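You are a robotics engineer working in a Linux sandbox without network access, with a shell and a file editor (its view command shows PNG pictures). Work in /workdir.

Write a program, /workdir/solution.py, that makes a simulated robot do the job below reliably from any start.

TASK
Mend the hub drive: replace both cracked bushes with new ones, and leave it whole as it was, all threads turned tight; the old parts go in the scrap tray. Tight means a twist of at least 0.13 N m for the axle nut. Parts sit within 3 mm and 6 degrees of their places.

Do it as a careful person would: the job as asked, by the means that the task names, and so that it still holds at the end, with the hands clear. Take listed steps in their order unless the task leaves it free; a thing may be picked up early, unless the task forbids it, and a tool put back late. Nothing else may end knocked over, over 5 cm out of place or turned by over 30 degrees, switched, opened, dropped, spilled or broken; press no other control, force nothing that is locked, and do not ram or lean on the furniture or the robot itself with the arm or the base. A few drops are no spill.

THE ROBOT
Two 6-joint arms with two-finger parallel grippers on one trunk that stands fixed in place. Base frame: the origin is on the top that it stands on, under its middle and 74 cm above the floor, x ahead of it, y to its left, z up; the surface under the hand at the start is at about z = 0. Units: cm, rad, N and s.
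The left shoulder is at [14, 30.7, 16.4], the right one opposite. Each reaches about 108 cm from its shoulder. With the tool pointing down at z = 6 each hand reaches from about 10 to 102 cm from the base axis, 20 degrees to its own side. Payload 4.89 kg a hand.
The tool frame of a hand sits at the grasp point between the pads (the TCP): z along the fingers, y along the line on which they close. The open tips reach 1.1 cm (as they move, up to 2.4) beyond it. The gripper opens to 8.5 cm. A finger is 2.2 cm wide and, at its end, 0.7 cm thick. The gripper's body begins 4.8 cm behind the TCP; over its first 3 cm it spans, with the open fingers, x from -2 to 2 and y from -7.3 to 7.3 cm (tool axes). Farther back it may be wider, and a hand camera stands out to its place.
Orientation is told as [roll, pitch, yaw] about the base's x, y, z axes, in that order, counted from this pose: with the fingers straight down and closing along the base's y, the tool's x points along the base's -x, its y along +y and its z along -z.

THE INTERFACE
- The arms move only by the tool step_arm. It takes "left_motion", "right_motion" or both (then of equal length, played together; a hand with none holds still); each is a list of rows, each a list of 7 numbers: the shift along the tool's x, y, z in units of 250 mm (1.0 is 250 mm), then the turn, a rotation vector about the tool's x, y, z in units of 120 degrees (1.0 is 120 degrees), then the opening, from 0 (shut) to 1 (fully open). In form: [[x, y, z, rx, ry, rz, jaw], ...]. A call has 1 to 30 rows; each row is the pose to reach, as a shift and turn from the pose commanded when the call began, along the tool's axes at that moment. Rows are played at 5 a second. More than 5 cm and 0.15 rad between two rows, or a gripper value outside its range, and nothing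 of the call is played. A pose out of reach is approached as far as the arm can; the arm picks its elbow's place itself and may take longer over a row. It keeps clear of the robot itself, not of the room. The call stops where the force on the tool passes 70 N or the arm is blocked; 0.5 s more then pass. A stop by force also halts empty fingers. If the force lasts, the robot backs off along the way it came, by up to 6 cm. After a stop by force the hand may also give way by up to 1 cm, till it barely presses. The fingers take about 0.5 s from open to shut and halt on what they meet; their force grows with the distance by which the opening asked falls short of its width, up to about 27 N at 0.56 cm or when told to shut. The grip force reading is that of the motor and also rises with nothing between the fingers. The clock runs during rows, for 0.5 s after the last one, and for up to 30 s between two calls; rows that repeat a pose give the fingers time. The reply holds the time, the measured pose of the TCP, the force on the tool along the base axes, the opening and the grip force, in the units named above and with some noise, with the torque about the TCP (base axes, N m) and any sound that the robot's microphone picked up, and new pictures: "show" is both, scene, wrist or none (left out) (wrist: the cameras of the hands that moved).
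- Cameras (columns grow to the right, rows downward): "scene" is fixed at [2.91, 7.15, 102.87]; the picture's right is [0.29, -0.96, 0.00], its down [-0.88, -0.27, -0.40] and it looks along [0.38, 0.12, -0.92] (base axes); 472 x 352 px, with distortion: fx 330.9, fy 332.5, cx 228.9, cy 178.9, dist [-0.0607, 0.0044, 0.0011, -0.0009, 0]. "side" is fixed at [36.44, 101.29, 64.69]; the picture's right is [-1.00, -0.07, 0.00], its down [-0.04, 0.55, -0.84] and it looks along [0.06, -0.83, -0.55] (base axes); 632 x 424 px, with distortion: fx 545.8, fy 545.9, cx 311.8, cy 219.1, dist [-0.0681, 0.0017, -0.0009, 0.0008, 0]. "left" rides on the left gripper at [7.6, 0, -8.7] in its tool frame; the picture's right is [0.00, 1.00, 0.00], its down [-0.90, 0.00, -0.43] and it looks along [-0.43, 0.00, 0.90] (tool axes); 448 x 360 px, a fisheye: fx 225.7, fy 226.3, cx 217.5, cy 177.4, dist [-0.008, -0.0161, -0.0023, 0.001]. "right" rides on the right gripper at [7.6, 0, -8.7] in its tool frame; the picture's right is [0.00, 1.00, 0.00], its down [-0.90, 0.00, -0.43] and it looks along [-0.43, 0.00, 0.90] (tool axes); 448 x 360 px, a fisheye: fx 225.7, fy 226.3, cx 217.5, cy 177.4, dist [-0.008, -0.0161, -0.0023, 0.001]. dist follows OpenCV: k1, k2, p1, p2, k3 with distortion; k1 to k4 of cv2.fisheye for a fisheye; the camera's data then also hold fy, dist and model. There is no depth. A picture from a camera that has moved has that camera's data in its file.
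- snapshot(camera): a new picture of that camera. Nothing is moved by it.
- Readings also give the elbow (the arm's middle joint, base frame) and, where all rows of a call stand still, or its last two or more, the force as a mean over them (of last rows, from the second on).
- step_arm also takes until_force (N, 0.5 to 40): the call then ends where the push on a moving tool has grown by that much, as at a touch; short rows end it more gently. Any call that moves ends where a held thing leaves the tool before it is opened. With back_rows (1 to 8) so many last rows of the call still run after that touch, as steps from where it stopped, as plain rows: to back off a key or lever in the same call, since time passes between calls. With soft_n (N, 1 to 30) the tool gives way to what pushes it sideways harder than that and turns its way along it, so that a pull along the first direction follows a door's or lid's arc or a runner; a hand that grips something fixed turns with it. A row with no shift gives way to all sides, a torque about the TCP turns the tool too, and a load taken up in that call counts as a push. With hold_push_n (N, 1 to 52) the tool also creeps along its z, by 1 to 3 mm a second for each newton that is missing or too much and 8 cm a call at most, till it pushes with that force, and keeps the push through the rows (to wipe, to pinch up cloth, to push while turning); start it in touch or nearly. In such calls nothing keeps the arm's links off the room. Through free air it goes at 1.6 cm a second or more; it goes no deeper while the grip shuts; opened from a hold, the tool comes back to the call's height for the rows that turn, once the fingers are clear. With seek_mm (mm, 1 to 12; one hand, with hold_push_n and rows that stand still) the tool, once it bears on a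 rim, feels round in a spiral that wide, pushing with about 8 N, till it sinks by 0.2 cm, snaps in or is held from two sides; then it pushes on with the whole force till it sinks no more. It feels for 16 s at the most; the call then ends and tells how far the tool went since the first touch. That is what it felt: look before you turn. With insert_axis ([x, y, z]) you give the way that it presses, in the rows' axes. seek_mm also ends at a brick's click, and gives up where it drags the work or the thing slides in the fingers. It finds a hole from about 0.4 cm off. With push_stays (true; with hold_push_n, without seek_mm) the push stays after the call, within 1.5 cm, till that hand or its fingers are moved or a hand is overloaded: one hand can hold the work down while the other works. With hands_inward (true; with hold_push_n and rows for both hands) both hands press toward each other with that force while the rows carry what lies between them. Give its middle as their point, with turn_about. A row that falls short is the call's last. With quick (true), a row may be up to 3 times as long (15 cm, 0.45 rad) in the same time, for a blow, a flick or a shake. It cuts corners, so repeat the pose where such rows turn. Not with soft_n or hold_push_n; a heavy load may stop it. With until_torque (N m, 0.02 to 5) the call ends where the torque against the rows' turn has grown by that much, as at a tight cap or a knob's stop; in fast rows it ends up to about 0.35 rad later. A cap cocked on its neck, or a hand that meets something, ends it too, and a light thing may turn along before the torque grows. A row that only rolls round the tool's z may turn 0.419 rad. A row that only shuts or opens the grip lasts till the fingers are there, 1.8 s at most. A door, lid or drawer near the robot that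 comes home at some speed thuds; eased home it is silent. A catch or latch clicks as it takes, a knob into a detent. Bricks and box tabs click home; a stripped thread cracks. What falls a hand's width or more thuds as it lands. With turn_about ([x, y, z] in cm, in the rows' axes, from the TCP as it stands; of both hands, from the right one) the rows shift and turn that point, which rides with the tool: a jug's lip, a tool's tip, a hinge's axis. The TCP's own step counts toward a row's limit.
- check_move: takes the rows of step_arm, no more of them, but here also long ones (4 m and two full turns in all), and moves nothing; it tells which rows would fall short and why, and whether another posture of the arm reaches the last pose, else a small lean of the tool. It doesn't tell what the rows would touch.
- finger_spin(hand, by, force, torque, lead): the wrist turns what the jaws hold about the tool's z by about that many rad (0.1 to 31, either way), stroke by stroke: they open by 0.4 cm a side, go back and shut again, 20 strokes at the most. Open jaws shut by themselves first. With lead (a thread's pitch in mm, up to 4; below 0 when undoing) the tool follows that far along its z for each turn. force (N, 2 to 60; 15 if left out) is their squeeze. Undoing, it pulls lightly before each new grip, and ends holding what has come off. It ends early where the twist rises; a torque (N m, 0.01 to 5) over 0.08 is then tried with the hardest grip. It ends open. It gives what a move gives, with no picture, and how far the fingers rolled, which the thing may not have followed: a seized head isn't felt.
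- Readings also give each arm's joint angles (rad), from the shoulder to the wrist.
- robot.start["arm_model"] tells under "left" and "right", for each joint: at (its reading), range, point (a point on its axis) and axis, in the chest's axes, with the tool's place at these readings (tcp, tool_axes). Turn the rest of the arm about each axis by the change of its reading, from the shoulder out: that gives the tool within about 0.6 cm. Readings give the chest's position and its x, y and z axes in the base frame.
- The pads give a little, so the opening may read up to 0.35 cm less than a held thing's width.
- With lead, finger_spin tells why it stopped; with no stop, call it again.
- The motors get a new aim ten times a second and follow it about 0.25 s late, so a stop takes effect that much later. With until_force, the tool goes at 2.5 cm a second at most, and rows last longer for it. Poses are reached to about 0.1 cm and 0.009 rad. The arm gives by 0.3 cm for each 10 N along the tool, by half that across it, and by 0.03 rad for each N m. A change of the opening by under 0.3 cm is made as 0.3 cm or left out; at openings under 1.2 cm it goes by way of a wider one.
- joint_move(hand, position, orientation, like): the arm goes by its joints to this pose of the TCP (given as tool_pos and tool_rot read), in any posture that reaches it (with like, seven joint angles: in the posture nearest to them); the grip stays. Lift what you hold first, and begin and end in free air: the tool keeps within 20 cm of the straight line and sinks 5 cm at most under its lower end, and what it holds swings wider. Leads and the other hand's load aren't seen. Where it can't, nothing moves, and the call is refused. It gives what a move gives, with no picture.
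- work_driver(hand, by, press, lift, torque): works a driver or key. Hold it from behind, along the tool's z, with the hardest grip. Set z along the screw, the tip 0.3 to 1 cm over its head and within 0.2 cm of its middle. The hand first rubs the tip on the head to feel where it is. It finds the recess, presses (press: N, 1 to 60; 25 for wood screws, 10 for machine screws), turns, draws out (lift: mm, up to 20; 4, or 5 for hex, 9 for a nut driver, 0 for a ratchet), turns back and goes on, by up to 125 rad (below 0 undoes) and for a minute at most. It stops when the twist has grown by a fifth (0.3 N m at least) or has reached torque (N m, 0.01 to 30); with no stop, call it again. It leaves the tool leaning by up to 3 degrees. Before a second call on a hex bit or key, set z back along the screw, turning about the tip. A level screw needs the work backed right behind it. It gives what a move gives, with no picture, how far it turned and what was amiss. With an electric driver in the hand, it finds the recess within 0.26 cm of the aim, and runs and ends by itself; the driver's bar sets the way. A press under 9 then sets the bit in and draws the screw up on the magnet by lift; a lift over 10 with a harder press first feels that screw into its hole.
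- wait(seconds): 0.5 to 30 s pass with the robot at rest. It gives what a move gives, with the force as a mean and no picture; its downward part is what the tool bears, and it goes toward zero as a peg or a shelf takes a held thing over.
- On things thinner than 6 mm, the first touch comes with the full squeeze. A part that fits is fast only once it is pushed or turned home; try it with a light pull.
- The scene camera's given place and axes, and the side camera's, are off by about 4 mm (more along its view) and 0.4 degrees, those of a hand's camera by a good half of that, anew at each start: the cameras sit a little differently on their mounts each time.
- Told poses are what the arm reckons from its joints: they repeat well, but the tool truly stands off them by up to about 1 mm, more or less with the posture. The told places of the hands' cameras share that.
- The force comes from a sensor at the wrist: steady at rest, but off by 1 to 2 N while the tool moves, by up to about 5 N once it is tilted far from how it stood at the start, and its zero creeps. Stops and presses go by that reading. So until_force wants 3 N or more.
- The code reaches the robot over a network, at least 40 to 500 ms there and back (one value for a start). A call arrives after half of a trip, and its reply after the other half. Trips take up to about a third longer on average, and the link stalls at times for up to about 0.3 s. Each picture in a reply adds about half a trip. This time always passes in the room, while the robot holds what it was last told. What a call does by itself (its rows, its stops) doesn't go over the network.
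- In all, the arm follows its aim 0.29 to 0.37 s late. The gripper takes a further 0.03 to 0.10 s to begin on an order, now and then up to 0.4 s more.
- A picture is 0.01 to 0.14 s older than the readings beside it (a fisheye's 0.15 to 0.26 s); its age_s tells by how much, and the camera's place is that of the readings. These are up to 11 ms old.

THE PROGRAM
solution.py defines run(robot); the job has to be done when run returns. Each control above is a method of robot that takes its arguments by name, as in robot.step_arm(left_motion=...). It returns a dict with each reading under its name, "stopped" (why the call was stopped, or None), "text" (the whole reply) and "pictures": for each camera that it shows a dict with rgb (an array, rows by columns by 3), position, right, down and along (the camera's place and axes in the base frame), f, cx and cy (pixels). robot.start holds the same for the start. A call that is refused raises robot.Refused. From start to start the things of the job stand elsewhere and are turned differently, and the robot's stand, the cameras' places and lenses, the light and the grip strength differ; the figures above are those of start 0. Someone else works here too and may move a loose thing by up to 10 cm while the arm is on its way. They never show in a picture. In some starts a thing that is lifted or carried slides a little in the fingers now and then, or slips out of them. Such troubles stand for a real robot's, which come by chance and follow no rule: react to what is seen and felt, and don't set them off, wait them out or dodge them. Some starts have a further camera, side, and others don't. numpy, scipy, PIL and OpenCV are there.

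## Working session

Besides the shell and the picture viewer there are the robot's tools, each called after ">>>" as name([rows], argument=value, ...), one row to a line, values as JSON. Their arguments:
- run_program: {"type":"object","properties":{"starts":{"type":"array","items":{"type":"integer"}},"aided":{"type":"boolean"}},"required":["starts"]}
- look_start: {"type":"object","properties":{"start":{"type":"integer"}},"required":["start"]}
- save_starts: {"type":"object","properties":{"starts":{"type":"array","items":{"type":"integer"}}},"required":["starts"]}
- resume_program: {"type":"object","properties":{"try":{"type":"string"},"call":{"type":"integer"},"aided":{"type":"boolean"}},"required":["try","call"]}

Start 0 reads:
time_s: 0.0
left_tool_pos: [51.77, 57.99, 33.91]
left_tool_rot: [0.0, 0.0, 0.0]
left_wrist_force: [-0.2, 0.3, 0.1]
left_ft_torque: [-0.04, -0.03, 0.0]
left_finger_gap: 8.53
left_grip_force: 0.1
left_joint angles: [-0.616, -0.061, 0.0, 1.649, 1.588, 1.571, -0.616]
left_elbow: [4.3, 39.89, 58.81]
right_tool_pos: [47.43, -2.24, 39.31]
right_tool_rot: [0.0, 0.0, 0.0]
right_wrist_force: [0.0, 0.1, 0.1]
right_ft_torque: [-0.01, 0.0, 0.0]
right_finger_gap: 8.53
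right_grip_force: 0.0
right_joint angles: [0.529, 0.164, 0.0, 1.274, 1.438, 1.571, 0.529]
right_elbow: [11.73, -37.91, 58.32]
chest position: [-0.0, 0.0, 16.38]
chest axes: [[1.0, 0.0, 0.0], [0.0, 1.0, 0.0], [0.0, 0.0, 1.0]]
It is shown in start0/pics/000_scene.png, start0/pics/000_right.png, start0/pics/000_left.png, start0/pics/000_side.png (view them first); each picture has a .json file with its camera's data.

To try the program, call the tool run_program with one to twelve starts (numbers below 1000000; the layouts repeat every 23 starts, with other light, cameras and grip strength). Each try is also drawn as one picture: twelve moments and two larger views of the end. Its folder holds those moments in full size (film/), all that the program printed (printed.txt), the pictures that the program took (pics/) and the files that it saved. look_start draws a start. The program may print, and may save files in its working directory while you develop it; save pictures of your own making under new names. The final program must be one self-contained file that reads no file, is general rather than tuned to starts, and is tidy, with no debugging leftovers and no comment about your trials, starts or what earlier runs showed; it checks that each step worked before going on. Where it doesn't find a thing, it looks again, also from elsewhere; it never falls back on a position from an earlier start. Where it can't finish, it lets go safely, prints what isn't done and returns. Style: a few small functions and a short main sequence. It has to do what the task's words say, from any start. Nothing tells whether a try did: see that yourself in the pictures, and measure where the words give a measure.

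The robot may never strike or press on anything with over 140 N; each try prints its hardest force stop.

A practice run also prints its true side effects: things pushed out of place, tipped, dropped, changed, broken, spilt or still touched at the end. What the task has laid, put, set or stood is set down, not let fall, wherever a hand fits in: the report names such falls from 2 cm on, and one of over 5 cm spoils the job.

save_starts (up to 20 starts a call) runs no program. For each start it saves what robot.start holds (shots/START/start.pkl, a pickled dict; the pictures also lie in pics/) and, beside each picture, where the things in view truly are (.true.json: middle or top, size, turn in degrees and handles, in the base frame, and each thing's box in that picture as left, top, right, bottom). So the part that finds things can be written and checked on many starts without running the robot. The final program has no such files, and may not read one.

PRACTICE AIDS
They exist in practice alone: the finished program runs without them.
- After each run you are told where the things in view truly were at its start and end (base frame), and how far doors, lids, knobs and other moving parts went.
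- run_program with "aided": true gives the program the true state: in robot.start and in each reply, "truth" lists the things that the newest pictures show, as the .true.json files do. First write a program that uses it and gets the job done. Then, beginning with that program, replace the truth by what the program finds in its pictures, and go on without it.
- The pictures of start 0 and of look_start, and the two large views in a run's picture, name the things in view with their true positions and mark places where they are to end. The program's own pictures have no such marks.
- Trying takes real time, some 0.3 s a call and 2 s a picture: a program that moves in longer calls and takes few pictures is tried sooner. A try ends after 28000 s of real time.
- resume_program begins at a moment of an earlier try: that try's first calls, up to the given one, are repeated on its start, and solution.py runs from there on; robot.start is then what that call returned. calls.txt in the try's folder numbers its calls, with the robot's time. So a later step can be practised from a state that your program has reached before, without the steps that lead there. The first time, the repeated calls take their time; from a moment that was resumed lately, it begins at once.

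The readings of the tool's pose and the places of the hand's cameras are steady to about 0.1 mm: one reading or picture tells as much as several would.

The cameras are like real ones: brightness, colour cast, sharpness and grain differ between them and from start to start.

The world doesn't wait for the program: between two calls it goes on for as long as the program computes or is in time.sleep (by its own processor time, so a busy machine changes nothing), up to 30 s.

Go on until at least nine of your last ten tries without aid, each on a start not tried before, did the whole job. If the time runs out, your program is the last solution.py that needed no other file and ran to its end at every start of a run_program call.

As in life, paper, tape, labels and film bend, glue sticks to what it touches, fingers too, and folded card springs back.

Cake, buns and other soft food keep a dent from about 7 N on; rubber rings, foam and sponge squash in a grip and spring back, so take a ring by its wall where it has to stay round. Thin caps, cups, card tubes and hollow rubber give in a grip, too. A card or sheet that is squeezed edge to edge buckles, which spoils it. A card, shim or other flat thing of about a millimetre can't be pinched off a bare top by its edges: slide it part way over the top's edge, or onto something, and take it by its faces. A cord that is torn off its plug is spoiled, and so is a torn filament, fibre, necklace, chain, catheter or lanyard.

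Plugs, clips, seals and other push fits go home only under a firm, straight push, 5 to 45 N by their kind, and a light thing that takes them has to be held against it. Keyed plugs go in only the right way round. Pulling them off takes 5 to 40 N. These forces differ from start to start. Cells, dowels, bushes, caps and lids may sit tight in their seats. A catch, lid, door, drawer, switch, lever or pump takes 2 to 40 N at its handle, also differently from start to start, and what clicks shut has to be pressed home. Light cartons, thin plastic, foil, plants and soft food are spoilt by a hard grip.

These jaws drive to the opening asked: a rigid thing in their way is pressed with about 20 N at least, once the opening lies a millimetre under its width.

```bash
cd /workdir; ls -laR . | head -50; cat start0/pics/*.json; nproc; free -g
```

```text
.:
total 16
drwxr-xr-x  4 agent agent 4096 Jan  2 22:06 .
drwxr-xr-x 22 root  root  4096 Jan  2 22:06 ..
drwxr-xr-x  2 agent agent 4096 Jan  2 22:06 pics
drwxr-xr-x  3 agent agent 4096 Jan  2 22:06 start0

./pics:
total 8
drwxr-xr-x 2 agent agent 4096 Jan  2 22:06 .
drwxr-xr-x 4 agent agent 4096 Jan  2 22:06 ..

./start0:
total 12
drwxr-xr-x 3 agent agent 4096 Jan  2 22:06 .
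drwxr-xr-x 4 agent agent 4096 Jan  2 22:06 ..
drwxr-xr-x 2 agent agent 4096 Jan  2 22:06 pics

./start0/pics:
total 1004
drwxr-xr-x 2 agent agent   4096 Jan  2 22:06 .
drwxr-xr-x 3 agent agent   4096 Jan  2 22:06 ..
-rw-r--r-- 1 agent agent    265 Jan  1  1970 000_left.json
-rw-r--r-- 1 agent agent 210193 Jan  1  1970 000_left.png
-rw-r--r-- 1 agent agent    269 Jan  1  1970 000_right.json
-rw-r--r-- 1 agent agent 210532 Jan  1  1970 000_right.png
-rw-r--r-- 1 agent agent    273 Jan  1  1970 000_scene.json
-rw-r--r-- 1 agent agent 264538 Jan  1  1970 000_scene.png
-rw-r--r-- 1 agent agent    276 Jan  1  1970 000_side.json
-rw-r--r-- 1 agent agent 309291 Jan  1  1970 000_side.png
{"position": [44.2, 57.99, 42.59], "right": [0.0001, 1.0, -0.0], "down": [0.9033, -0.0001, 0.4291], "along": [0.4291, -0.0001, -0.9033], "f": 225.7, "cx": 217.5, "cy": 177.4, "fy": 226.3, "dist": [-0.008, -0.0161, -0.0023, 0.001], "model": "fisheye", "age_s": 0.18}{"position": [39.76, -2.28, 48.08], "right": [-0.0002, 1.0, 0.0006], "down": [0.9036, -0.0001, 0.4283], "along": [0.4283, 0.0006, -0.9036], "f": 225.7, "cx": 217.5, "cy": 177.4, "fy": 226.3, "dist": [-0.008, -0.0161, -0.0023, 0.001], "model": "fisheye", "age_s": 0.241}{"position": [2.91, 7.15, 102.87], "right": [0.2897, -0.9571, 0.0], "down": [-0.8778, -0.2657, -0.3985], "along": [0.3814, 0.1154, -0.9172], "f": 330.9, "cx": 228.9, "cy": 178.9, "fy": 332.5, "dist": [-0.0607, 0.0044, 0.0011, -0.0009, 0], "model": "radial", "age_s": 0.031}{"position": [36.44, 101.29, 64.69], "right": [-0.9978, -0.0667, 0.0], "down": [-0.0366, 0.5469, -0.8364], "along": [0.0558, -0.8346, -0.5481], "f": 545.8, "cx": 311.8, "cy": 219.1, "fy": 545.9, "dist": [-0.0681, 0.0017, -0.0009, 0.0008, 0], "model": "radial", "age_s": 0.031}2
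               total        used        free      shared  buff/cache   available
Mem:               3           0           3           0           0           3
Swap:              0           0           0
```

View /workdir/start0/pics/000_scene.png

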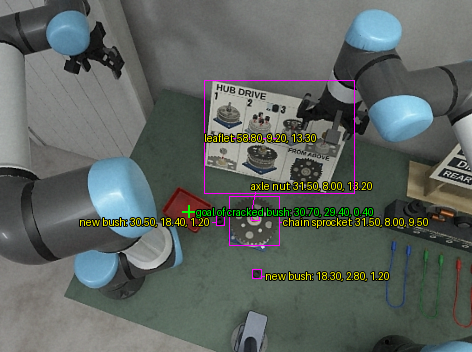

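View /workdir/start0/pics/000_right.png

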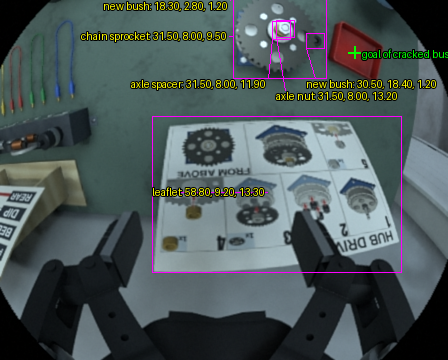

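View /workdir/start0/pics/000_left.png

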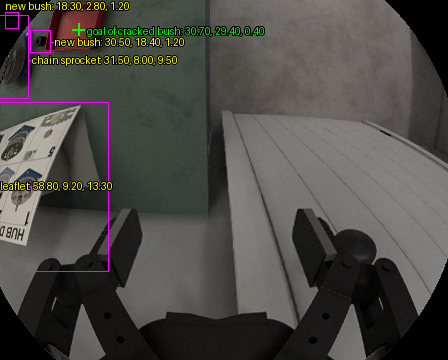

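View /workdir/start0/pics/000_side.png

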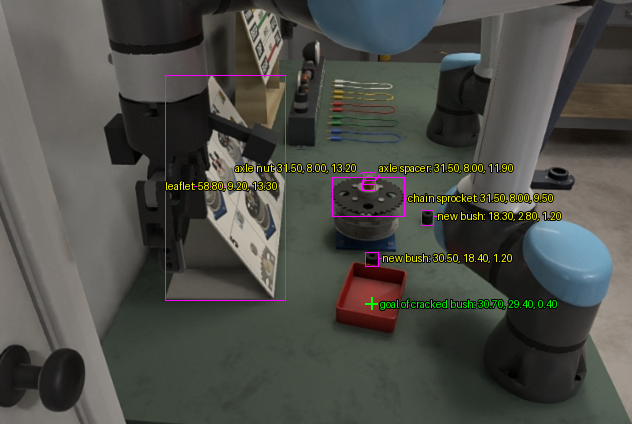

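>>> save_starts(starts=[0,1,2,3,4,5,6,7,8,9,10,11])

```text
shots/0: start.pkl, pics/000_scene.true.json, pics/000_right.true.json, pics/000_left.true.json, pics/000_side.true.json
shots/1: start.pkl, pics/000_scene.true.json, pics/000_right.true.json, pics/000_left.true.json, pics/000_side.true.json
shots/2: start.pkl, pics/000_scene.true.json, pics/000_right.true.json, pics/000_left.true.json, pics/000_side.true.json
shots/3: start.pkl, pics/000_scene.true.json, pics/000_right.true.json, pics/000_left.true.json, pics/000_side.true.json
shots/4: start.pkl, pics/000_scene.true.json, pics/000_right.true.json, pics/000_left.true.json, pics/000_side.true.json
shots/5: start.pkl, pics/000_scene.true.json, pics/000_right.true.json, pics/000_left.true.json, pics/000_side.true.json
shots/6: start.pkl, pics/000_scene.true.json, pics/000_right.true.json, pics/000_left.true.json, pics/000_side.true.json
shots/7: start.pkl, pics/000_scene.true.json, pics/000_right.true.json, pics/000_left.true.json, pics/000_side.true.json
shots/8: start.pkl, pics/000_scene.true.json, pics/000_right.true.json, pics/000_left.true.json, pics/000_side.true.json
shots/9: start.pkl, pics/000_scene.true.json, pics/000_right.true.json, pics/000_left.true.json, pics/000_side.true.json
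shots/10: start.pkl, pics/000_scene.true.json, pics/000_right.true.json, pics/000_left.true.json, pics/000_side.true.json
shots/11: start.pkl, pics/000_scene.true.json, pics/000_right.true.json, pics/000_left.true.json, pics/000_side.true.json
```

```bash
cd /workdir; ls -R shots | head -40; python3 -c "import cv2,scipy,numpy;print(cv2.__version__,scipy.__version__,numpy.__version__)"; python3 --version; pip list 2>/dev/null
```

```text
shots:
0
1
10
11
2
3
4
5
6
7
8
9

shots/0:
pics
start.pkl

shots/0/pics:
000_left.json
000_left.png
000_left.true.json
000_right.json
000_right.png
000_right.true.json
000_scene.json
000_scene.png
000_scene.true.json
000_side.json
000_side.png
000_side.true.json

shots/1:
pics
start.pkl

shots/1/pics:
000_left.json
000_left.png
000_left.true.json
4.12.0 1.16.1 2.3.5
Python 3.13.15
```

>>> save_starts(starts=[12,13,14,15,16,17,18,19,20,21,22])

```text
shots/12: start.pkl, pics/000_scene.true.json, pics/000_right.true.json, pics/000_left.true.json, pics/000_side.true.json
shots/13: start.pkl, pics/000_scene.true.json, pics/000_right.true.json, pics/000_left.true.json, pics/000_side.true.json
shots/14: start.pkl, pics/000_scene.true.json, pics/000_right.true.json, pics/000_left.true.json, pics/000_side.true.json
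shots/15: start.pkl, pics/000_scene.true.json, pics/000_right.true.json, pics/000_left.true.json, pics/000_side.true.json
shots/16: start.pkl, pics/000_scene.true.json, pics/000_right.true.json, pics/000_left.true.json, pics/000_side.true.json
shots/17: start.pkl, pics/000_scene.true.json, pics/000_right.true.json, pics/000_left.true.json, pics/000_side.true.json
shots/18: start.pkl, pics/000_scene.true.json, pics/000_right.true.json, pics/000_left.true.json, pics/000_side.true.json
shots/19: start.pkl, pics/000_scene.true.json, pics/000_right.true.json, pics/000_left.true.json, pics/000_side.true.json
shots/20: start.pkl, pics/000_scene.true.json, pics/000_right.true.json, pics/000_left.true.json, pics/000_side.true.json
shots/21: start.pkl, pics/000_scene.true.json, pics/000_right.true.json, pics/000_left.true.json, pics/000_side.true.json
shots/22: start.pkl, pics/000_scene.true.json, pics/000_right.true.json, pics/000_left.true.json, pics/000_side.true.json
```

```bash
cd /workdir; cat shots/0/pics/000_scene.true.json; echo; cat shots/0/pics/000_right.true.json; echo; python3 -c "
import pickle
d=pickle.load(open('shots/0/start.pkl','rb'))
for k,v in d.items():
    if k=='pictures':
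        for c,p in v.items(): print(c,{a:(b.shape if a=='rgb' else b) for a,b in p.items()})
    else: print(k,':',v)
"
```

```text
{"time_s": 0.0, "things": [{"name": "new bush", "centre": [30.5, 18.4, 1.2], "size": [2.5, 2.5, 2.4], "yaw": -96.0, "tilt": 0, "foot_top_z": [0.0, 2.4], "box": [216, 216, 224, 225]}, {"name": "new bush", "centre": [18.3, 2.8, 1.2], "size": [2.5, 2.5, 2.4], "yaw": -157.0, "tilt": 0, "foot_top_z": [0.0, 2.4], "box": [252, 269, 261, 278]}, {"name": "chain sprocket", "centre": [31.5, 8.0, 9.5], "size": [14.2, 14.2, 3.6], "yaw": -90.0, "tilt": 0, "foot_top_z": [7.7, 11.3], "box": [229, 196, 279, 245]}, {"name": "axle spacer", "centre": [31.5, 8.0, 11.9], "size": [2.4, 2.4, 1.3], "yaw": -90.0, "tilt": 0, "foot_top_z": [11.3, 12.6]}, {"name": "axle nut", "centre": [31.5, 8.0, 13.2], "size": [1.9, 2.2, 1.3], "yaw": -90.0, "tilt": 0, "foot_top_z": [12.5, 13.8], "box": [251, 212, 259, 220]}, {"name": "scrap", "top": [30.7, 29.4, 0.4], "size": [12.4, 9.4], "yaw": -103.0}, {"name": "leaflet", "centre": [58.8, 9.2, 13.3], "size": [42.0, 19.3, 26.5], "yaw": -87.0, "tilt": 0, "foot_top_z": [0.0, 26.5], "box": [204, 80, 354, 193]}]}
{"time_s": 0.0, "things": [{"name": "new bush", "centre": [30.5, 18.4, 1.2], "size": [2.5, 2.5, 2.4], "yaw": -96.0, "tilt": 0, "foot_top_z": [0.0, 2.4], "box": [306, 33, 324, 48]}, {"name": "new bush", "centre": [18.3, 2.8, 1.2], "size": [2.5, 2.5, 2.4], "yaw": -157.0, "tilt": 0, "foot_top_z": [0.0, 2.4], "box": [234, -25, 250, -11]}, {"name": "chain sprocket", "centre": [31.5, 8.0, 9.5], "size": [14.2, 14.2, 3.6], "yaw": -90.0, "tilt": 0, "foot_top_z": [7.7, 11.3], "box": [233, -8, 326, 78]}, {"name": "axle spacer", "centre": [31.5, 8.0, 11.9], "size": [2.4, 2.4, 1.3], "yaw": -90.0, "tilt": 0, "foot_top_z": [11.3, 12.6], "box":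 [272, 21, 290, 39]}, {"name": "axle nut", "centre": [31.5, 8.0, 13.2], "size": [1.9, 2.2, 1.3], "yaw": -90.0, "tilt": 0, "foot_top_z": [12.5, 13.8], "box": [276, 20, 294, 37]}, {"name": "scrap", "top": [30.7, 29.4, 0.4], "size": [12.4, 9.4], "yaw": -103.0}, {"name": "leaflet", "centre": [58.8, 9.2, 13.3], "size": [42.0, 19.3, 26.5], "yaw": -87.0, "tilt": 0, "foot_top_z": [0.0, 26.5], "box": [152, 116, 401, 272]}]}
stopped : None
text : time_s: 0.0
left_tool_pos: [51.77, 57.99, 33.91]
left_tool_rot: [0.0, 0.0, 0.0]
left_wrist_force: [-0.2, 0.3, 0.1]
left_ft_torque: [-0.04, -0.03, 0.0]
left_finger_gap: 8.53
left_grip_force: 0.1
left_joint angles: [-0.616, -0.061, 0.0, 1.649, 1.588, 1.571, -0.616]
left_elbow: [4.3, 39.89, 58.81]
right_tool_pos: [47.43, -2.24, 39.31]
right_tool_rot: [0.0, 0.0, 0.0]
right_wrist_force: [0.0, 0.1, 0.1]
right_ft_torque: [-0.01, 0.0, 0.0]
right_finger_gap: 8.53
right_grip_force: 0.0
right_joint angles: [0.529, 0.164, 0.0, 1.274, 1.438, 1.571, 0.529]
right_elbow: [11.73, -37.91, 58.32]
chest position: [-0.0, 0.0, 16.38]
chest axes: [[1.0, 0.0, 0.0], [0.0, 1.0, 0.0], [0.0, 0.0, 1.0]]
time_s : 0.0
left_tool_pos : [51.77, 57.99, 33.91]
left_tool_rot : [0.0, 0.0, 0.0]
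left_wrist_force : [-0.2, 0.3, 0.1]
left_ft_torque : [-0.04, -0.03, 0.0]
left_finger_gap : 8.53
left_grip_force : 0.1
left_joint angles : [-0.616, -0.061, 0.0, 1.649, 1.588, 1.571, -0.616]
left_elbow : [4.3, 39.89, 58.81]
right_tool_pos : [47.43, -2.24, 39.31]
right_tool_rot : [0.0, 0.0, 0.0]
right_wrist_force : [0.0, 0.1, 0.1]
right_ft_torque : [-0.01, 0.0, 0.0]
right_finger_gap : 8.53
right_grip_force : 0.0
right_joint angles : [0.529, 0.164, 0.0, 1.274, 1.438, 1.571, 0.529]
right_elbow : [11.73, -37.91, 58.32]
chest position : [-0.0, 0.0, 16.38]
chest axes : [[1.0, 0.0, 0.0], [0.0, 1.0, 0.0], [0.0, 0.0, 1.0]]
scene {'position': array([  2.91,   7.15, 102.87]), 'right': array([ 0.2897, -0.9571,  0.    ]), 'down': array([-0.8778, -0.2657, -0.3985]), 'along': array([ 0.3814,  0.1154, -0.9172]), 'f': 330.9, 'cx': 228.9, 'cy': 178.9, 'fy': 332.5, 'dist': array([-0.0607,  0.0044,  0.0011, -0.0009,  0.    ]), 'model': 'radial', 'age_s': 0.031, 'rgb': (352, 472, 3)}
right {'position': array([39.76, -2.28, 48.08]), 'right': array([-2.e-04,  1.e+00,  6.e-04]), 'down': array([ 9.036e-01, -1.000e-04,  4.283e-01]), 'along': array([ 4.283e-01,  6.000e-04, -9.036e-01]), 'f': 225.7, 'cx': 217.5, 'cy': 177.4, 'fy': 226.3, 'dist': array([-0.008 , -0.0161, -0.0023,  0.001 ]), 'model': 'fisheye', 'age_s': 0.241, 'rgb': (360, 448, 3)}
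left {'position': array([44.2 , 57.99, 42.59]), 'right': array([ 1.e-04,  1.e+00, -0.e+00]), 'down': array([ 9.033e-01, -1.000e-04,  4.291e-01]), 'along': array([ 4.291e-01, -1.000e-04, -9.033e-01]), 'f': 225.7, 'cx': 217.5, 'cy': 177.4, 'fy': 226.3, 'dist': array([-0.008 , -0.0161, -0.0023,  0.001 ]), 'model': 'fisheye', 'age_s': 0.18, 'rgb': (360, 448, 3)}
side {'position': array([ 36.44, 101.29,  64.69]), 'right': array([-0.9978, -0.0667,  0.    ]), 'down': array([-0.0366,  0.5469, -0.8364]), 'along': array([ 0.0558, -0.8346, -0.5481]), 'f': 545.8, 'cx': 311.8, 'cy': 219.1, 'fy': 545.9, 'dist': array([-0.0681,  0.0017, -0.0009,  0.0008,  0.    ]), 'model': 'radial', 'age_s': 0.031, 'rgb': (424, 632, 3)}
arm_model : {'left': {'at': [-0.61662, -0.06109, 0.00017, 1.65003, 1.58877, 1.57045, -0.6168], 'range': [[-2.96706, 2.96706], [-1.65806, 1.95477], [0.0, 0.0], [0.03491, 2.86234], [-1.15192, 4.76475], [-2.96706, 2.96706], [-3.05433, 3.05433]], 'point': [[6.0, 42.0, 0.0], [13.98, 30.74, 0.0], [13.98, 30.74, 0.0], [4.29, 39.93, 42.42], [36.26, 62.59, 41.72], [43.61, 52.23, 41.72], [51.77, 58.01, 31.72]], 'axis': [[0.0, 0.0, -1.0], [-0.5783, 0.8158, 0.0], [0.0, 0.0, 0.0], [-0.5783, 0.8158, 0.0], [0.5783, -0.8158, 0.0], [0.8158, 0.5783, 0.0], [-0.0002, 0.0003, 1.0]], 'slides': [False, False, False, False, False, False, False], 'tcp': [51.77, 58.01, 17.51], 'tool_axes': [[-1.0, 0.0001, -0.0002], [0.0001, 1.0, -0.0003], [0.0002, -0.0003, -1.0]]}, 'right': {'at': [0.52918, 0.16458, 0.0, 1.27339, 1.43763, 1.57045, 0.52901], 'range': [[-2.96706, 2.96706], [-1.65806, 1.95477], [0.0, 0.0], [0.03491, 2.86234], [-1.15192, 4.76475], [-2.96706, 2.96706], [-3.05433, 3.05433]], 'point': [[6.0, -42.0, 0.0], [-0.97, -30.09, 0.0], [-0.97, -30.09, 0.0], [11.66, -37.88, 41.93], [45.2, -18.27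, 47.12], [38.79, -7.3, 47.12], [47.42, -2.26, 37.12]], 'axis': [[0.0, 0.0, 1.0], [-0.5048, 0.8633, 0.0], [0.0, 0.0, 0.0], [-0.5048, 0.8633, 0.0], [0.5048, -0.8633, 0.0], [-0.8633, -0.5048, 0.0003], [-0.0004, 0.0001, -1.0]], 'slides': [False, False, False, False, False, False, False], 'tcp': [47.41, -2.25, 22.91], 'tool_axes': [[-1.0, -0.0001, 0.0004], [-0.0001, 1.0, 0.0001], [-0.0004, 0.0001, -1.0]]}}
```

```bash
cd /workdir; python3 -c "
import pickle,json,glob
import numpy as np
for s in range(23):
    d=pickle.load(open(f'shots/{s}/start.pkl','rb'))
    th={}
    for f in glob.glob(f'shots/{s}/pics/*.true.json'):
        for t in json.load(open(f))['things']:
            th[(t['name'],tuple(t.get('centre',t.get('top'))))]=t
    print(s,list(d['pictures']),'L',d['left_tool_pos'],d['left_tool_rot'],'R',d['right_tool_pos'],d['right_tool_rot'],'chest',d['chest position'], 'sh',d['arm_model']['left']['point'][0],d['arm_model']['right']['point'][0], 'cam', d['pictures']['scene']['position'])
    for k,t in sorted(th.items()): print('     ',k,t['size'],t['yaw'])
"
python3 -c "
from PIL import Image
W=Image.new('RGB',(472*4,352*3))
for s in range(12):
    W.paste(Image.open(f'shots/{s}/pics/000_scene.png'),(472*(s%4),352*(s//4)))
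W.save('m1.png')
W=Image.new('RGB',(472*4,352*3))
for s in range(11):
    W.paste(Image.open(f'shots/{s+12}/pics/000_scene.png'),(472*(s%4),352*(s//4)))
W.save('m2.png')
"
```

```text
0 ['scene', 'right', 'left', 'side'] L [51.77, 57.99, 33.91] [0.0, 0.0, 0.0] R [47.43, -2.24, 39.31] [0.0, 0.0, 0.0] chest [-0.0, 0.0, 16.38] sh [6.0, 42.0, 0.0] [6.0, -42.0, 0.0] cam [  2.91   7.15 102.87]
      ('axle nut', (31.5, 8.0, 13.2)) [1.9, 2.2, 1.3] -90.0
      ('axle spacer', (31.5, 8.0, 11.9)) [2.4, 2.4, 1.3] -90.0
      ('chain sprocket', (31.5, 8.0, 9.5)) [14.2, 14.2, 3.6] -90.0
      ('leaflet', (58.8, 9.2, 13.3)) [42.0, 19.3, 26.5] -87.0
      ('new bush', (18.3, 2.8, 1.2)) [2.5, 2.5, 2.4] -157.0
      ('new bush', (30.5, 18.4, 1.2)) [2.5, 2.5, 2.4] -96.0
      ('scrap', (30.7, 29.4, 0.4)) [12.4, 9.4] -103.0
1 ['scene', 'right', 'left', 'side'] L [44.74, 47.51, 38.14] [0.002, 0.0, 0.002] R [38.24, 6.38, 34.09] [0.0, -0.001, 0.002] chest [0.0, -0.0, 16.41] sh [6.0, 42.0, 0.0] [6.0, -42.0, 0.0] cam [  7.3   16.47 103.66]
      ('axle nut', (31.5, 18.0, 13.2)) [1.9, 2.2, 1.3] -90.0
      ('axle spacer', (31.5, 18.0, 11.9)) [2.4, 2.4, 1.3] -90.0
      ('chain sprocket', (31.5, 18.0, 9.5)) [14.2, 14.2, 3.6] -90.0
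      ('leaflet', (56.8, 9.2, 13.3)) [42.0, 19.3, 26.5] -102.0
      ('new bush', (22.4, -8.3, 1.2)) [2.5, 2.5, 2.4] 107.0
      ('new bush', (36.6, 3.0, 1.2)) [2.5, 2.5, 2.4] -161.0
      ('scrap', (11.1, 13.9, 0.4)) [12.4, 9.4] -47.0
      ('scrap tray', (11.1, 13.9, 1.8)) [13.0, 10.0, 3.5] -47.0
2 ['scene', 'right', 'left', 'side'] L [46.13, 40.36, 39.61] [0.0, -0.002, 0.0] R [46.72, -8.34, 35.19] [0.002, -0.003, 0.0] chest [0.0, 0.01, 16.4] sh [6.0, 42.0, 0.0] [6.0, -42.0, 0.0] cam [ 18.68  15.87 103.38]
      ('axle nut', (31.5, 8.0, 13.2)) [1.9, 2.2, 1.3] -90.0
      ('axle spacer', (31.5, 8.0, 11.9)) [2.4, 2.4, 1.3] -90.0
      ('chain sprocket', (31.5, 8.0, 9.5)) [14.2, 14.2, 3.6] -90.0
      ('leaflet', (55.0, 5.8, 13.3)) [42.0, 19.3, 26.5] -76.0
      ('new bush', (18.0, 5.1, 1.2)) [2.5, 2.5, 2.4] -32.0
      ('new bush', (36.7, -6.8, 1.2)) [2.5, 2.5, 2.4] -92.0
      ('scrap', (25.0, 24.6, 0.4)) [12.4, 9.4] -121.0
3 ['scene', 'right', 'left', 'side'] L [58.34, 40.16, 39.3] [0.0, 0.002, 0.0] R [53.51, -16.86, 38.24] [0.0, 0.0, 0.0] chest [0.01, -0.0, 16.41] sh [6.0, 42.0, 0.0] [6.0, -42.0, 0.0] cam [ 17.73  21.08 107.85]
      ('axle nut', (31.5, 3.0, 13.2)) [1.9, 2.2, 1.3] -90.0
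      ('axle spacer', (31.5, 3.0, 11.9)) [2.4, 2.4, 1.3] -90.0
      ('chain sprocket', (31.5, 3.0, 9.5)) [14.2, 14.2, 3.6] -90.0
      ('leaflet', (60.9, 0.7, 13.3)) [42.0, 19.3, 26.5] -80.0
      ('new bush', (29.0, 0.5, 7.9)) [2.5, 2.5, 2.4] -90.0
      ('new bush', (33.4, -9.9, 1.2)) [2.5, 2.5, 2.4] 125.0
      ('new bush', (43.7, -1.8, 1.2)) [2.5, 2.5, 2.4] -179.0
      ('scrap', (34.5, 23.3, 0.4)) [12.4, 9.4] -114.0
4 ['scene', 'right', 'left', 'side'] L [46.11, 46.66, 37.54] [0.0, 0.0, 0.0] R [38.83, -0.23, 37.17] [0.0, 0.0, 0.0] chest [0.01, -0.01, 16.41] sh [6.0, 42.0, 0.0] [6.0, -42.0, 0.0] cam [ -2.65   6.46 102.09]
      ('axle nut', (31.5, 13.0, 13.2)) [1.9, 2.2, 1.3] -90.0
      ('axle spacer', (31.5, 13.0, 11.9)) [2.4, 2.4, 1.3] -90.0
      ('chain sprocket', (31.5, 13.0, 9.5)) [14.2, 14.2, 3.6] -90.0
      ('leaflet', (60.4, 4.3, 13.3)) [42.0, 19.3, 26.5] -88.0
      ('new bush', (26.2, -4.1, 1.2)) [2.5, 2.5, 2.4] 72.0
      ('new bush', (26.4, -9.2, 1.2)) [2.5, 2.5, 2.4] 168.0
      ('scrap', (36.1, 28.7, 0.4)) [12.4, 9.4] -74.0
      ('scrap tray', (36.1, 28.7, 1.8)) [13.0, 10.0, 3.5] -74.0
5 ['scene', 'right', 'left', 'side'] L [51.33, 31.23, 33.58] [0.002, 0.002, 0.0] R [45.93, -12.03, 41.17] [0.0, -0.002, 0.0] chest [0.0, 0.01, 16.41] sh [6.0, 42.0, 0.0] [6.0, -42.0, 0.0] cam [-3.04 -8.96 96.61]
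      ('axle nut', (31.5, 3.0, 13.2)) [1.9, 2.2, 1.3] -90.0
      ('axle spacer', (31.5, 3.0, 11.9)) [2.4, 2.4, 1.3] -90.0
      ('chain sprocket', (31.5, 3.0, 9.5)) [14.2, 14.2, 3.6] -90.0
      ('leaflet', (51.8, 15.4, 13.3)) [42.0, 19.3, 26.5] -89.0
      ('new bush', (21.1, -4.6, 1.2)) [2.5, 2.5, 2.4] 109.0
      ('new bush', (33.8, -10.0, 1.2)) [2.5, 2.5, 2.4] 11.0
      ('scrap', (17.2, 9.6, 0.4)) [12.4, 9.4] -96.0
6 ['scene', 'right', 'left', 'side'] L [53.66, 43.86, 39.07] [0.0, 0.002, 0.0] R [54.83, -11.76, 33.67] [0.0, 0.0, 0.0] chest [0.0, 0.0, 16.39] sh [6.0, 42.0, 0.0] [6.0, -42.0, 0.0] cam [ 37.54  21.83 110.91]
      ('axle nut', (31.5, 8.0, 13.2)) [1.9, 2.2, 1.3] -90.0
      ('axle spacer', (31.5, 8.0, 11.9)) [2.4, 2.4, 1.3] -90.0
      ('blue plug', (39.4, -36.6, 0.7)) [1.3, 1.3, 4.7] -90.0
      ('chain sprocket', (31.5, 8.0, 9.5)) [14.2, 14.2, 3.6] -90.0
      ('leaflet', (59.6, 12.5, 13.3)) [42.0, 19.3, 26.5] -93.0
      ('new bush', (22.6, -19.5, 1.2)) [2.5, 2.5, 2.4] -106.0
      ('new bush', (45.3, 3.1, 1.2)) [2.5, 2.5, 2.4] -101.0
      ('scrap', (32.8, 22.9, 0.4)) [12.4, 9.4] -102.0
7 ['scene', 'right', 'left', 'side'] L [54.67, 45.41, 39.5] [0.0, 0.002, -0.002] R [46.68, -8.67, 35.09] [0.0, 0.0, 0.0] chest [-0.01, 0.0, 16.41] sh [6.0, 42.0, 0.0] [6.0, -42.0, 0.0] cam [ -5.52   5.14 106.51]
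      ('axle nut', (31.5, 8.0, 13.2)) [1.9, 2.2, 1.3] -90.0
      ('axle spacer', (31.5, 8.0, 11.9)) [2.4, 2.4, 1.3] -90.0
      ('blue plug', (39.4, -36.6, 0.7)) [1.3, 1.3, 4.7] -90.0
      ('chain sprocket', (31.5, 8.0, 9.5)) [14.2, 14.2, 3.6] -90.0
      ('leaflet', (62.2, 15.9, 13.3)) [42.0, 19.3, 26.5] -89.0
      ('new bush', (23.2, -17.3, 1.2)) [2.5, 2.5, 2.4] -16.0
      ('new bush', (46.1, 12.4, 1.2)) [2.5, 2.5, 2.4] 104.0
      ('scrap', (23.8, 24.8, 0.4)) [12.4, 9.4] -88.0
8 ['scene', 'right', 'left', 'side'] L [46.81, 30.87, 37.18] [0.0, 0.0, 0.0] R [53.71, -16.27, 35.06] [0.0, 0.0, 0.0] chest [-0.01, -0.01, 16.39] sh [6.0, 42.0, 0.0] [6.0, -42.0, 0.0] cam [1.5290e+01 9.0000e-02 1.0326e+02]
      ('axle nut', (31.5, 3.0, 13.2)) [1.9, 2.2, 1.3] -90.0
      ('axle spacer', (31.5, 3.0, 11.9)) [2.4, 2.4, 1.3] -90.0
      ('chain sprocket', (31.5, 3.0, 9.5)) [14.2, 14.2, 3.6] -90.0
      ('leaflet', (53.9, 15.4, 13.3)) [42.0, 19.3, 26.5] -90.0
      ('new bush', (18.4, -21.3, 1.2)) [2.5, 2.5, 2.4] -115.0
      ('new bush', (22.4, -13.1, 1.2)) [2.5, 2.5, 2.4] -93.0
      ('scrap', (28.5, 23.5, 0.4)) [12.4, 9.4] -71.0
      ('scrap tray', (28.5, 23.5, 1.8)) [13.0, 10.0, 3.5] -71.0
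9 ['scene', 'right', 'left', 'side'] L [59.5, 34.97, 32.61] [0.0, 0.0, 0.0] R [54.09, -14.99, 34.36] [0.0, 0.0, 0.0] chest [-0.02, 0.02, 16.41] sh [6.0, 42.0, 0.0] [6.0, -42.0, 0.0] cam [ -7.4    4.96 101.3 ]
      ('axle nut', (31.5, 8.0, 13.2)) [1.9, 2.2, 1.3] -90.0
      ('axle spacer', (31.5, 8.0, 11.9)) [2.4, 2.4, 1.3] -90.0
      ('blue plug', (39.4, -36.6, 0.7)) [1.3, 1.3, 4.7] -90.0
      ('chain sprocket', (31.5, 8.0, 9.5)) [14.2, 14.2, 3.6] -90.0
      ('leaflet', (55.9, 17.6, 13.3)) [42.0, 19.3, 26.5] -89.0
      ('new bush', (17.4, 4.9, 1.2)) [2.5, 2.5, 2.4] 108.0
      ('new bush', (20.2, -14.3, 1.2)) [2.5, 2.5, 2.4] 7.0
      ('scrap', (17.3, 16.6, 0.4)) [12.4, 9.4] 148.0
10 ['scene', 'right', 'left', 'side'] L [58.43, 49.34, 39.1] [0.0, -0.002, 0.0] R [47.35, -3.39, 38.81] [0.0, 0.0, 0.0] chest [-0.01, 0.01, 16.4] sh [6.0, 42.0, 0.0] [6.0, -42.0, 0.0] cam [  3.17   2.4  107.28]
      ('axle nut', (31.5, 8.0, 13.2)) [1.9, 2.2, 1.3] -90.0
      ('axle spacer', (31.5, 8.0, 11.9)) [2.4, 2.4, 1.3] -90.0
      ('chain sprocket', (31.5, 8.0, 9.5)) [14.2, 14.2, 3.6] -90.0
      ('leaflet', (54.8, -2.3, 13.3)) [42.0, 19.3, 26.5] -88.0
      ('new bush', (15.1, 12.9, 1.2)) [2.5, 2.5, 2.4] 42.0
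      ('new bush', (31.6, -4.4, 1.2)) [2.5, 2.5, 2.4] 86.0
      ('scrap', (28.0, 27.2, 0.4)) [12.4, 9.4] -109.0
11 ['scene', 'right', 'left', 'side'] L [62.08, 32.59, 32.01] [0.0, 0.0, 0.0] R [46.5, -9.47, 35.65] [0.0, 0.0, 0.0] chest [-0.0, -0.0, 16.39] sh [6.0, 42.0, 0.0] [6.0, -42.0, 0.0] cam [  6.61  13.53 102.17]
      ('axle nut', (31.5, 3.0, 13.2)) [1.9, 2.2, 1.3] -90.0
      ('axle spacer', (31.5, 3.0, 11.9)) [2.4, 2.4, 1.3] -90.0
      ('chain sprocket', (31.5, 3.0, 9.5)) [14.2, 14.2, 3.6] -90.0
      ('cracked bush', (34.0, 0.5, 7.9)) [2.5, 2.5, 2.4] -90.0
      ('leaflet', (62.4, -4.4, 13.3)) [42.0, 19.3, 26.5] -87.0
      ('new bush', (29.0, 5.5, 7.9)) [2.5, 2.5, 2.4] -90.0
      ('new bush', (35.7, -10.2, 1.2)) [2.5, 2.5, 2.4] -137.0
      ('new bush', (37.6, 17.5, 1.2)) [2.5, 2.5, 2.4] 135.0
      ('scrap', (21.5, 21.3, 0.4)) [12.4, 9.4] -120.0
12 ['scene', 'right', 'left', 'side'] L [50.0, 38.35, 37.5] [0.0, 0.002, 0.002] R [54.82, -11.99, 34.55] [0.0, 0.0, 0.0] chest [0.0, -0.01, 16.39] sh [6.0, 42.0, 0.0] [6.0, -42.0, 0.0] cam [  1.12   3.24 101.86]
      ('axle nut', (31.5, 8.0, 13.2)) [1.9, 2.2, 1.3] -90.0
      ('axle spacer', (31.5, 8.0, 11.9)) [2.4, 2.4, 1.3] -90.0
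      ('blue plug', (39.4, -36.6, 0.7)) [1.3, 1.3, 4.7] -90.0
      ('chain sprocket', (31.5, 8.0, 9.5)) [14.2, 14.2, 3.6] -90.0
      ('leaflet', (53.4, 7.0, 13.3)) [42.0, 19.3, 26.5] -100.0
      ('new bush', (22.3, -15.4, 1.2)) [2.5, 2.5, 2.4] -11.0
      ('new bush', (23.0, -4.2, 1.2)) [2.5, 2.5, 2.4] 49.0
      ('scrap', (14.2, 16.3, 0.4)) [12.4, 9.4] -118.0
13 ['scene', 'right', 'left', 'side'] L [52.4, 36.97, 38.34] [0.0, 0.0, 0.0] R [46.51, -9.52, 38.04] [0.0, 0.0, 0.0] chest [0.01, 0.01, 16.4] sh [6.0, 42.0, 0.0] [6.0, -42.0, 0.0] cam [ -9.32  10.89 136.64]
      ('axle nut', (31.5, 3.0, 13.2)) [1.9, 2.2, 1.3] -90.0
      ('axle spacer', (31.5, 3.0, 11.9)) [2.4, 2.4, 1.3] -90.0
      ('chain sprocket', (31.5, 3.0, 9.5)) [14.2, 14.2, 3.6] -90.0
      ('leaflet', (55.0, -7.3, 13.3)) [42.0, 19.3, 26.5] -95.0
      ('new bush', (38.4, -11.0, 1.2)) [2.5, 2.5, 2.4] -103.0
      ('new bush', (40.7, 6.0, 1.2)) [2.5, 2.5, 2.4] -102.0
      ('scrap', (26.2, 21.4, 0.4)) [12.4, 9.4] -121.0
14 ['scene', 'right', 'left', 'side'] L [51.4, 38.34, 39.2] [0.0, 0.0, 0.0] R [55.51, -8.08, 35.2] [0.0, 0.0, 0.0] chest [-0.0, -0.01, 16.41] sh [6.0, 42.0, 0.0] [6.0, -42.0, 0.0] cam [  8.51 -23.67 108.14]
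      ('axle nut', (31.5, 8.0, 13.2)) [1.9, 2.2, 1.3] -90.0
      ('axle spacer', (31.5, 8.0, 11.9)) [2.4, 2.4, 1.3] -90.0
      ('chain sprocket', (31.5, 8.0, 9.5)) [14.2, 14.2, 3.6] -90.0
      ('leaflet', (58.1, 21.6, 13.3)) [42.0, 19.3, 26.5] -82.0
      ('new bush', (2.4, -7.7, 1.2)) [2.5, 2.5, 2.4] 20.0
      ('new bush', (30.9, -17.3, 1.2)) [2.5, 2.5, 2.4] 154.0
      ('scrap', (27.8, 29.8, 0.4)) [12.4, 9.4] -60.0
15 ['scene', 'right', 'left', 'side'] L [46.71, 31.09, 40.38] [0.0, -0.002, 0.0] R [38.64, -3.82, 38.45] [0.0, 0.0, 0.0] chest [0.0, -0.01, 16.39] sh [6.0, 42.0, 0.0] [6.0, -42.0, 0.0] cam [ 3.7  -3.43 95.48]
      ('axle nut', (31.5, 3.0, 13.2)) [1.9, 2.2, 1.3] -90.0
      ('axle spacer', (31.5, 3.0, 11.9)) [2.4, 2.4, 1.3] -90.0
      ('chain sprocket', (31.5, 3.0, 9.5)) [14.2, 14.2, 3.6] -90.0
      ('leaflet', (58.7, 3.4, 13.3)) [42.0, 19.3, 26.5] -96.0
      ('new bush', (19.8, 0.4, 1.2)) [2.5, 2.5, 2.4] 127.0
      ('new bush', (33.2, 14.6, 1.2)) [2.5, 2.5, 2.4] -160.0
      ('scrap', (16.4, 20.3, 0.4)) [12.4, 9.4] -110.0
16 ['scene', 'right', 'left', 'side'] L [48.23, 35.44, 38.69] [0.0, 0.0, 0.0] R [46.41, -10.03, 38.06] [0.0, 0.0, 0.002] chest [0.0, 0.0, 16.41] sh [6.0, 42.0, 0.0] [6.0, -42.0, 0.0] cam [ -0.96   3.66 103.51]
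      ('axle nut', (31.5, 8.0, 13.2)) [1.9, 2.2, 1.3] -90.0
      ('axle spacer', (31.5, 8.0, 11.9)) [2.4, 2.4, 1.3] -90.0
      ('chain sprocket', (31.5, 8.0, 9.5)) [14.2, 14.2, 3.6] -90.0
      ('leaflet', (56.8, 6.5, 13.3)) [42.0, 19.3, 26.5] -92.0
      ('new bush', (20.6, -6.9, 1.2)) [2.5, 2.5, 2.4] -125.0
      ('new bush', (20.9, -14.7, 1.2)) [2.5, 2.5, 2.4] 68.0
      ('scrap', (23.0, 22.1, 0.4)) [12.4, 9.4] -85.0
17 ['scene', 'right', 'left', 'side'] L [51.66, 21.88, 35.19] [0.0, 0.0, 0.0] R [49.94, -25.61, 42.28] [0.0, 0.0, 0.0] chest [-0.01, -0.0, 16.4] sh [6.0, 42.0, 0.0] [6.0, -42.0, 0.0] cam [ 31.95   1.73 109.38]
      ('axle nut', (31.5, 3.0, 13.2)) [1.9, 2.2, 1.3] -90.0
      ('axle spacer', (31.5, 3.0, 11.9)) [2.4, 2.4, 1.3] -90.0
      ('chain sprocket', (31.5, 3.0, 9.5)) [14.2, 14.2, 3.6] -90.0
      ('leaflet', (58.6, 16.7, 13.3)) [42.0, 19.3, 26.5] -94.0
      ('new bush', (20.3, -26.7, 1.2)) [2.5, 2.5, 2.4] -86.0
      ('new bush', (23.2, -15.3, 1.2)) [2.5, 2.5, 2.4] -29.0
      ('scrap', (16.1, -4.1, 0.4)) [12.4, 9.4] 101.0
18 ['scene', 'right', 'left', 'side'] L [59.61, 53.95, 36.92] [0.0, -0.002, 0.001] R [47.43, 0.83, 39.6] [0.0, 0.0, 0.0] chest [0.02, 0.01, 16.4] sh [6.0, 42.0, 0.0] [6.0, -42.0, 0.0] cam [-54.78 -69.59  70.67]
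      ('axle nut', (31.5, 13.0, 13.2)) [1.9, 2.2, 1.3] -90.0
      ('axle spacer', (31.5, 13.0, 11.9)) [2.4, 2.4, 1.3] -90.0
      ('chain sprocket', (31.5, 13.0, 9.5)) [14.2, 14.2, 3.6] -90.0
      ('leaflet', (60.1, 6.7, 13.3)) [42.0, 19.3, 26.5] -101.0
      ('new bush', (20.9, -11.7, 1.2)) [2.5, 2.5, 2.4] 105.0
      ('new bush', (39.2, -16.3, 1.2)) [2.5, 2.5, 2.4] 161.0
      ('scrap', (18.6, 15.8, 0.4)) [12.4, 9.4] -77.0
19 ['scene', 'right', 'left', 'side'] L [43.46, 35.51, 37.7] [0.002, -0.002, 0.0] R [46.44, -9.82, 36.98] [0.0, 0.0, 0.0] chest [0.01, -0.0, 16.41] sh [6.0, 42.0, 0.0] [6.0, -42.0, 0.0] cam [  9.2    2.61 105.49]
      ('axle nut', (31.5, 8.0, 13.2)) [1.9, 2.2, 1.3] -90.0
      ('axle spacer', (31.5, 8.0, 11.9)) [2.4, 2.4, 1.3] -90.0
      ('chain sprocket', (31.5, 8.0, 9.5)) [14.2, 14.2, 3.6] -90.0
      ('leaflet', (55.7, 0.6, 13.3)) [42.0, 19.3, 26.5] -82.0
      ('new bush', (18.3, -18.6, 1.2)) [2.5, 2.5, 2.4] -35.0
      ('new bush', (25.8, -9.2, 1.2)) [2.5, 2.5, 2.4] -3.0
      ('scrap', (20.4, 24.0, 0.4)) [12.4, 9.4] -106.0
      ('scrap tray', (20.4, 24.0, 1.8)) [13.0, 10.0, 3.5] -106.0
20 ['scene', 'right', 'left', 'side'] L [49.84, 25.75, 41.36] [0.0, 0.0, 0.0] R [52.74, -18.99, 38.14] [0.0, 0.0, -0.002] chest [-0.0, 0.01, 16.41] sh [6.0, 42.0, 0.0] [6.0, -42.0, 0.0] cam [ 26.46  12.09 103.48]
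      ('axle nut', (31.5, 3.0, 13.2)) [1.9, 2.2, 1.3] -90.0
      ('axle spacer', (31.5, 3.0, 11.9)) [2.4, 2.4, 1.3] -90.0
      ('chain sprocket', (31.5, 3.0, 9.5)) [14.2, 14.2, 3.6] -90.0
      ('leaflet', (62.5, 11.8, 13.3)) [42.0, 19.3, 26.5] -85.0
      ('new bush', (35.9, -18.0, 1.2)) [2.5, 2.5, 2.4] 89.0
      ('new bush', (45.4, -1.9, 1.2)) [2.5, 2.5, 2.4] -175.0
      ('scrap', (18.0, 22.0, 0.4)) [12.4, 9.4] -112.0
21 ['scene', 'right', 'left', 'side'] L [49.31, 26.69, 41.53] [0.0, 0.0, 0.0] R [59.25, -15.72, 31.63] [0.0, 0.0, 0.0] chest [-0.0, -0.0, 16.4] sh [6.0, 42.0, 0.0] [6.0, -42.0, 0.0] cam [ 46.55   2.48 103.45]
      ('axle nut', (31.5, 3.0, 13.2)) [1.9, 2.2, 1.3] -90.0
      ('axle spacer', (31.5, 3.0, 11.9)) [2.4, 2.4, 1.3] -90.0
      ('chain sprocket', (31.5, 3.0, 9.5)) [14.2, 14.2, 3.6] -90.0
      ('leaflet', (58.3, 13.6, 13.3)) [42.0, 19.3, 26.5] -108.0
      ('new bush', (21.4, 0.3, 1.2)) [2.5, 2.5, 2.4] -91.0
      ('new bush', (32.9, -16.3, 1.2)) [2.5, 2.5, 2.4] -97.0
      ('scrap', (30.7, 22.5, 0.4)) [12.4, 9.4] -90.0
      ('scrap tray', (30.7, 22.5, 1.8)) [13.0, 10.0, 3.5] -90.0
22 ['scene', 'right', 'left', 'side'] L [52.25, 43.33, 39.97] [0.0, 0.0, 0.002] R [47.09, -5.77, 40.27] [0.0, -0.002, 0.002] chest [-0.0, 0.01, 16.4] sh [6.0, 42.0, 0.0] [6.0, -42.0, 0.0] cam [ 10.68  16.15 108.12]
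      ('axle nut', (31.5, 8.0, 13.2)) [1.9, 2.2, 1.3] -90.0
      ('axle spacer', (31.5, 8.0, 11.9)) [2.4, 2.4, 1.3] -90.0
      ('chain sprocket', (31.5, 8.0, 9.5)) [14.2, 14.2, 3.6] -90.0
      ('leaflet', (64.0, 20.6, 13.3)) [42.0, 19.3, 26.5] -90.0
      ('new bush', (35.7, -19.6, 1.2)) [2.5, 2.5, 2.4] 116.0
      ('new bush', (42.6, 11.6, 1.2)) [2.5, 2.5, 2.4] -155.0
      ('scrap', (28.0, 23.1, 0.4)) [12.4, 9.4] -98.0
```

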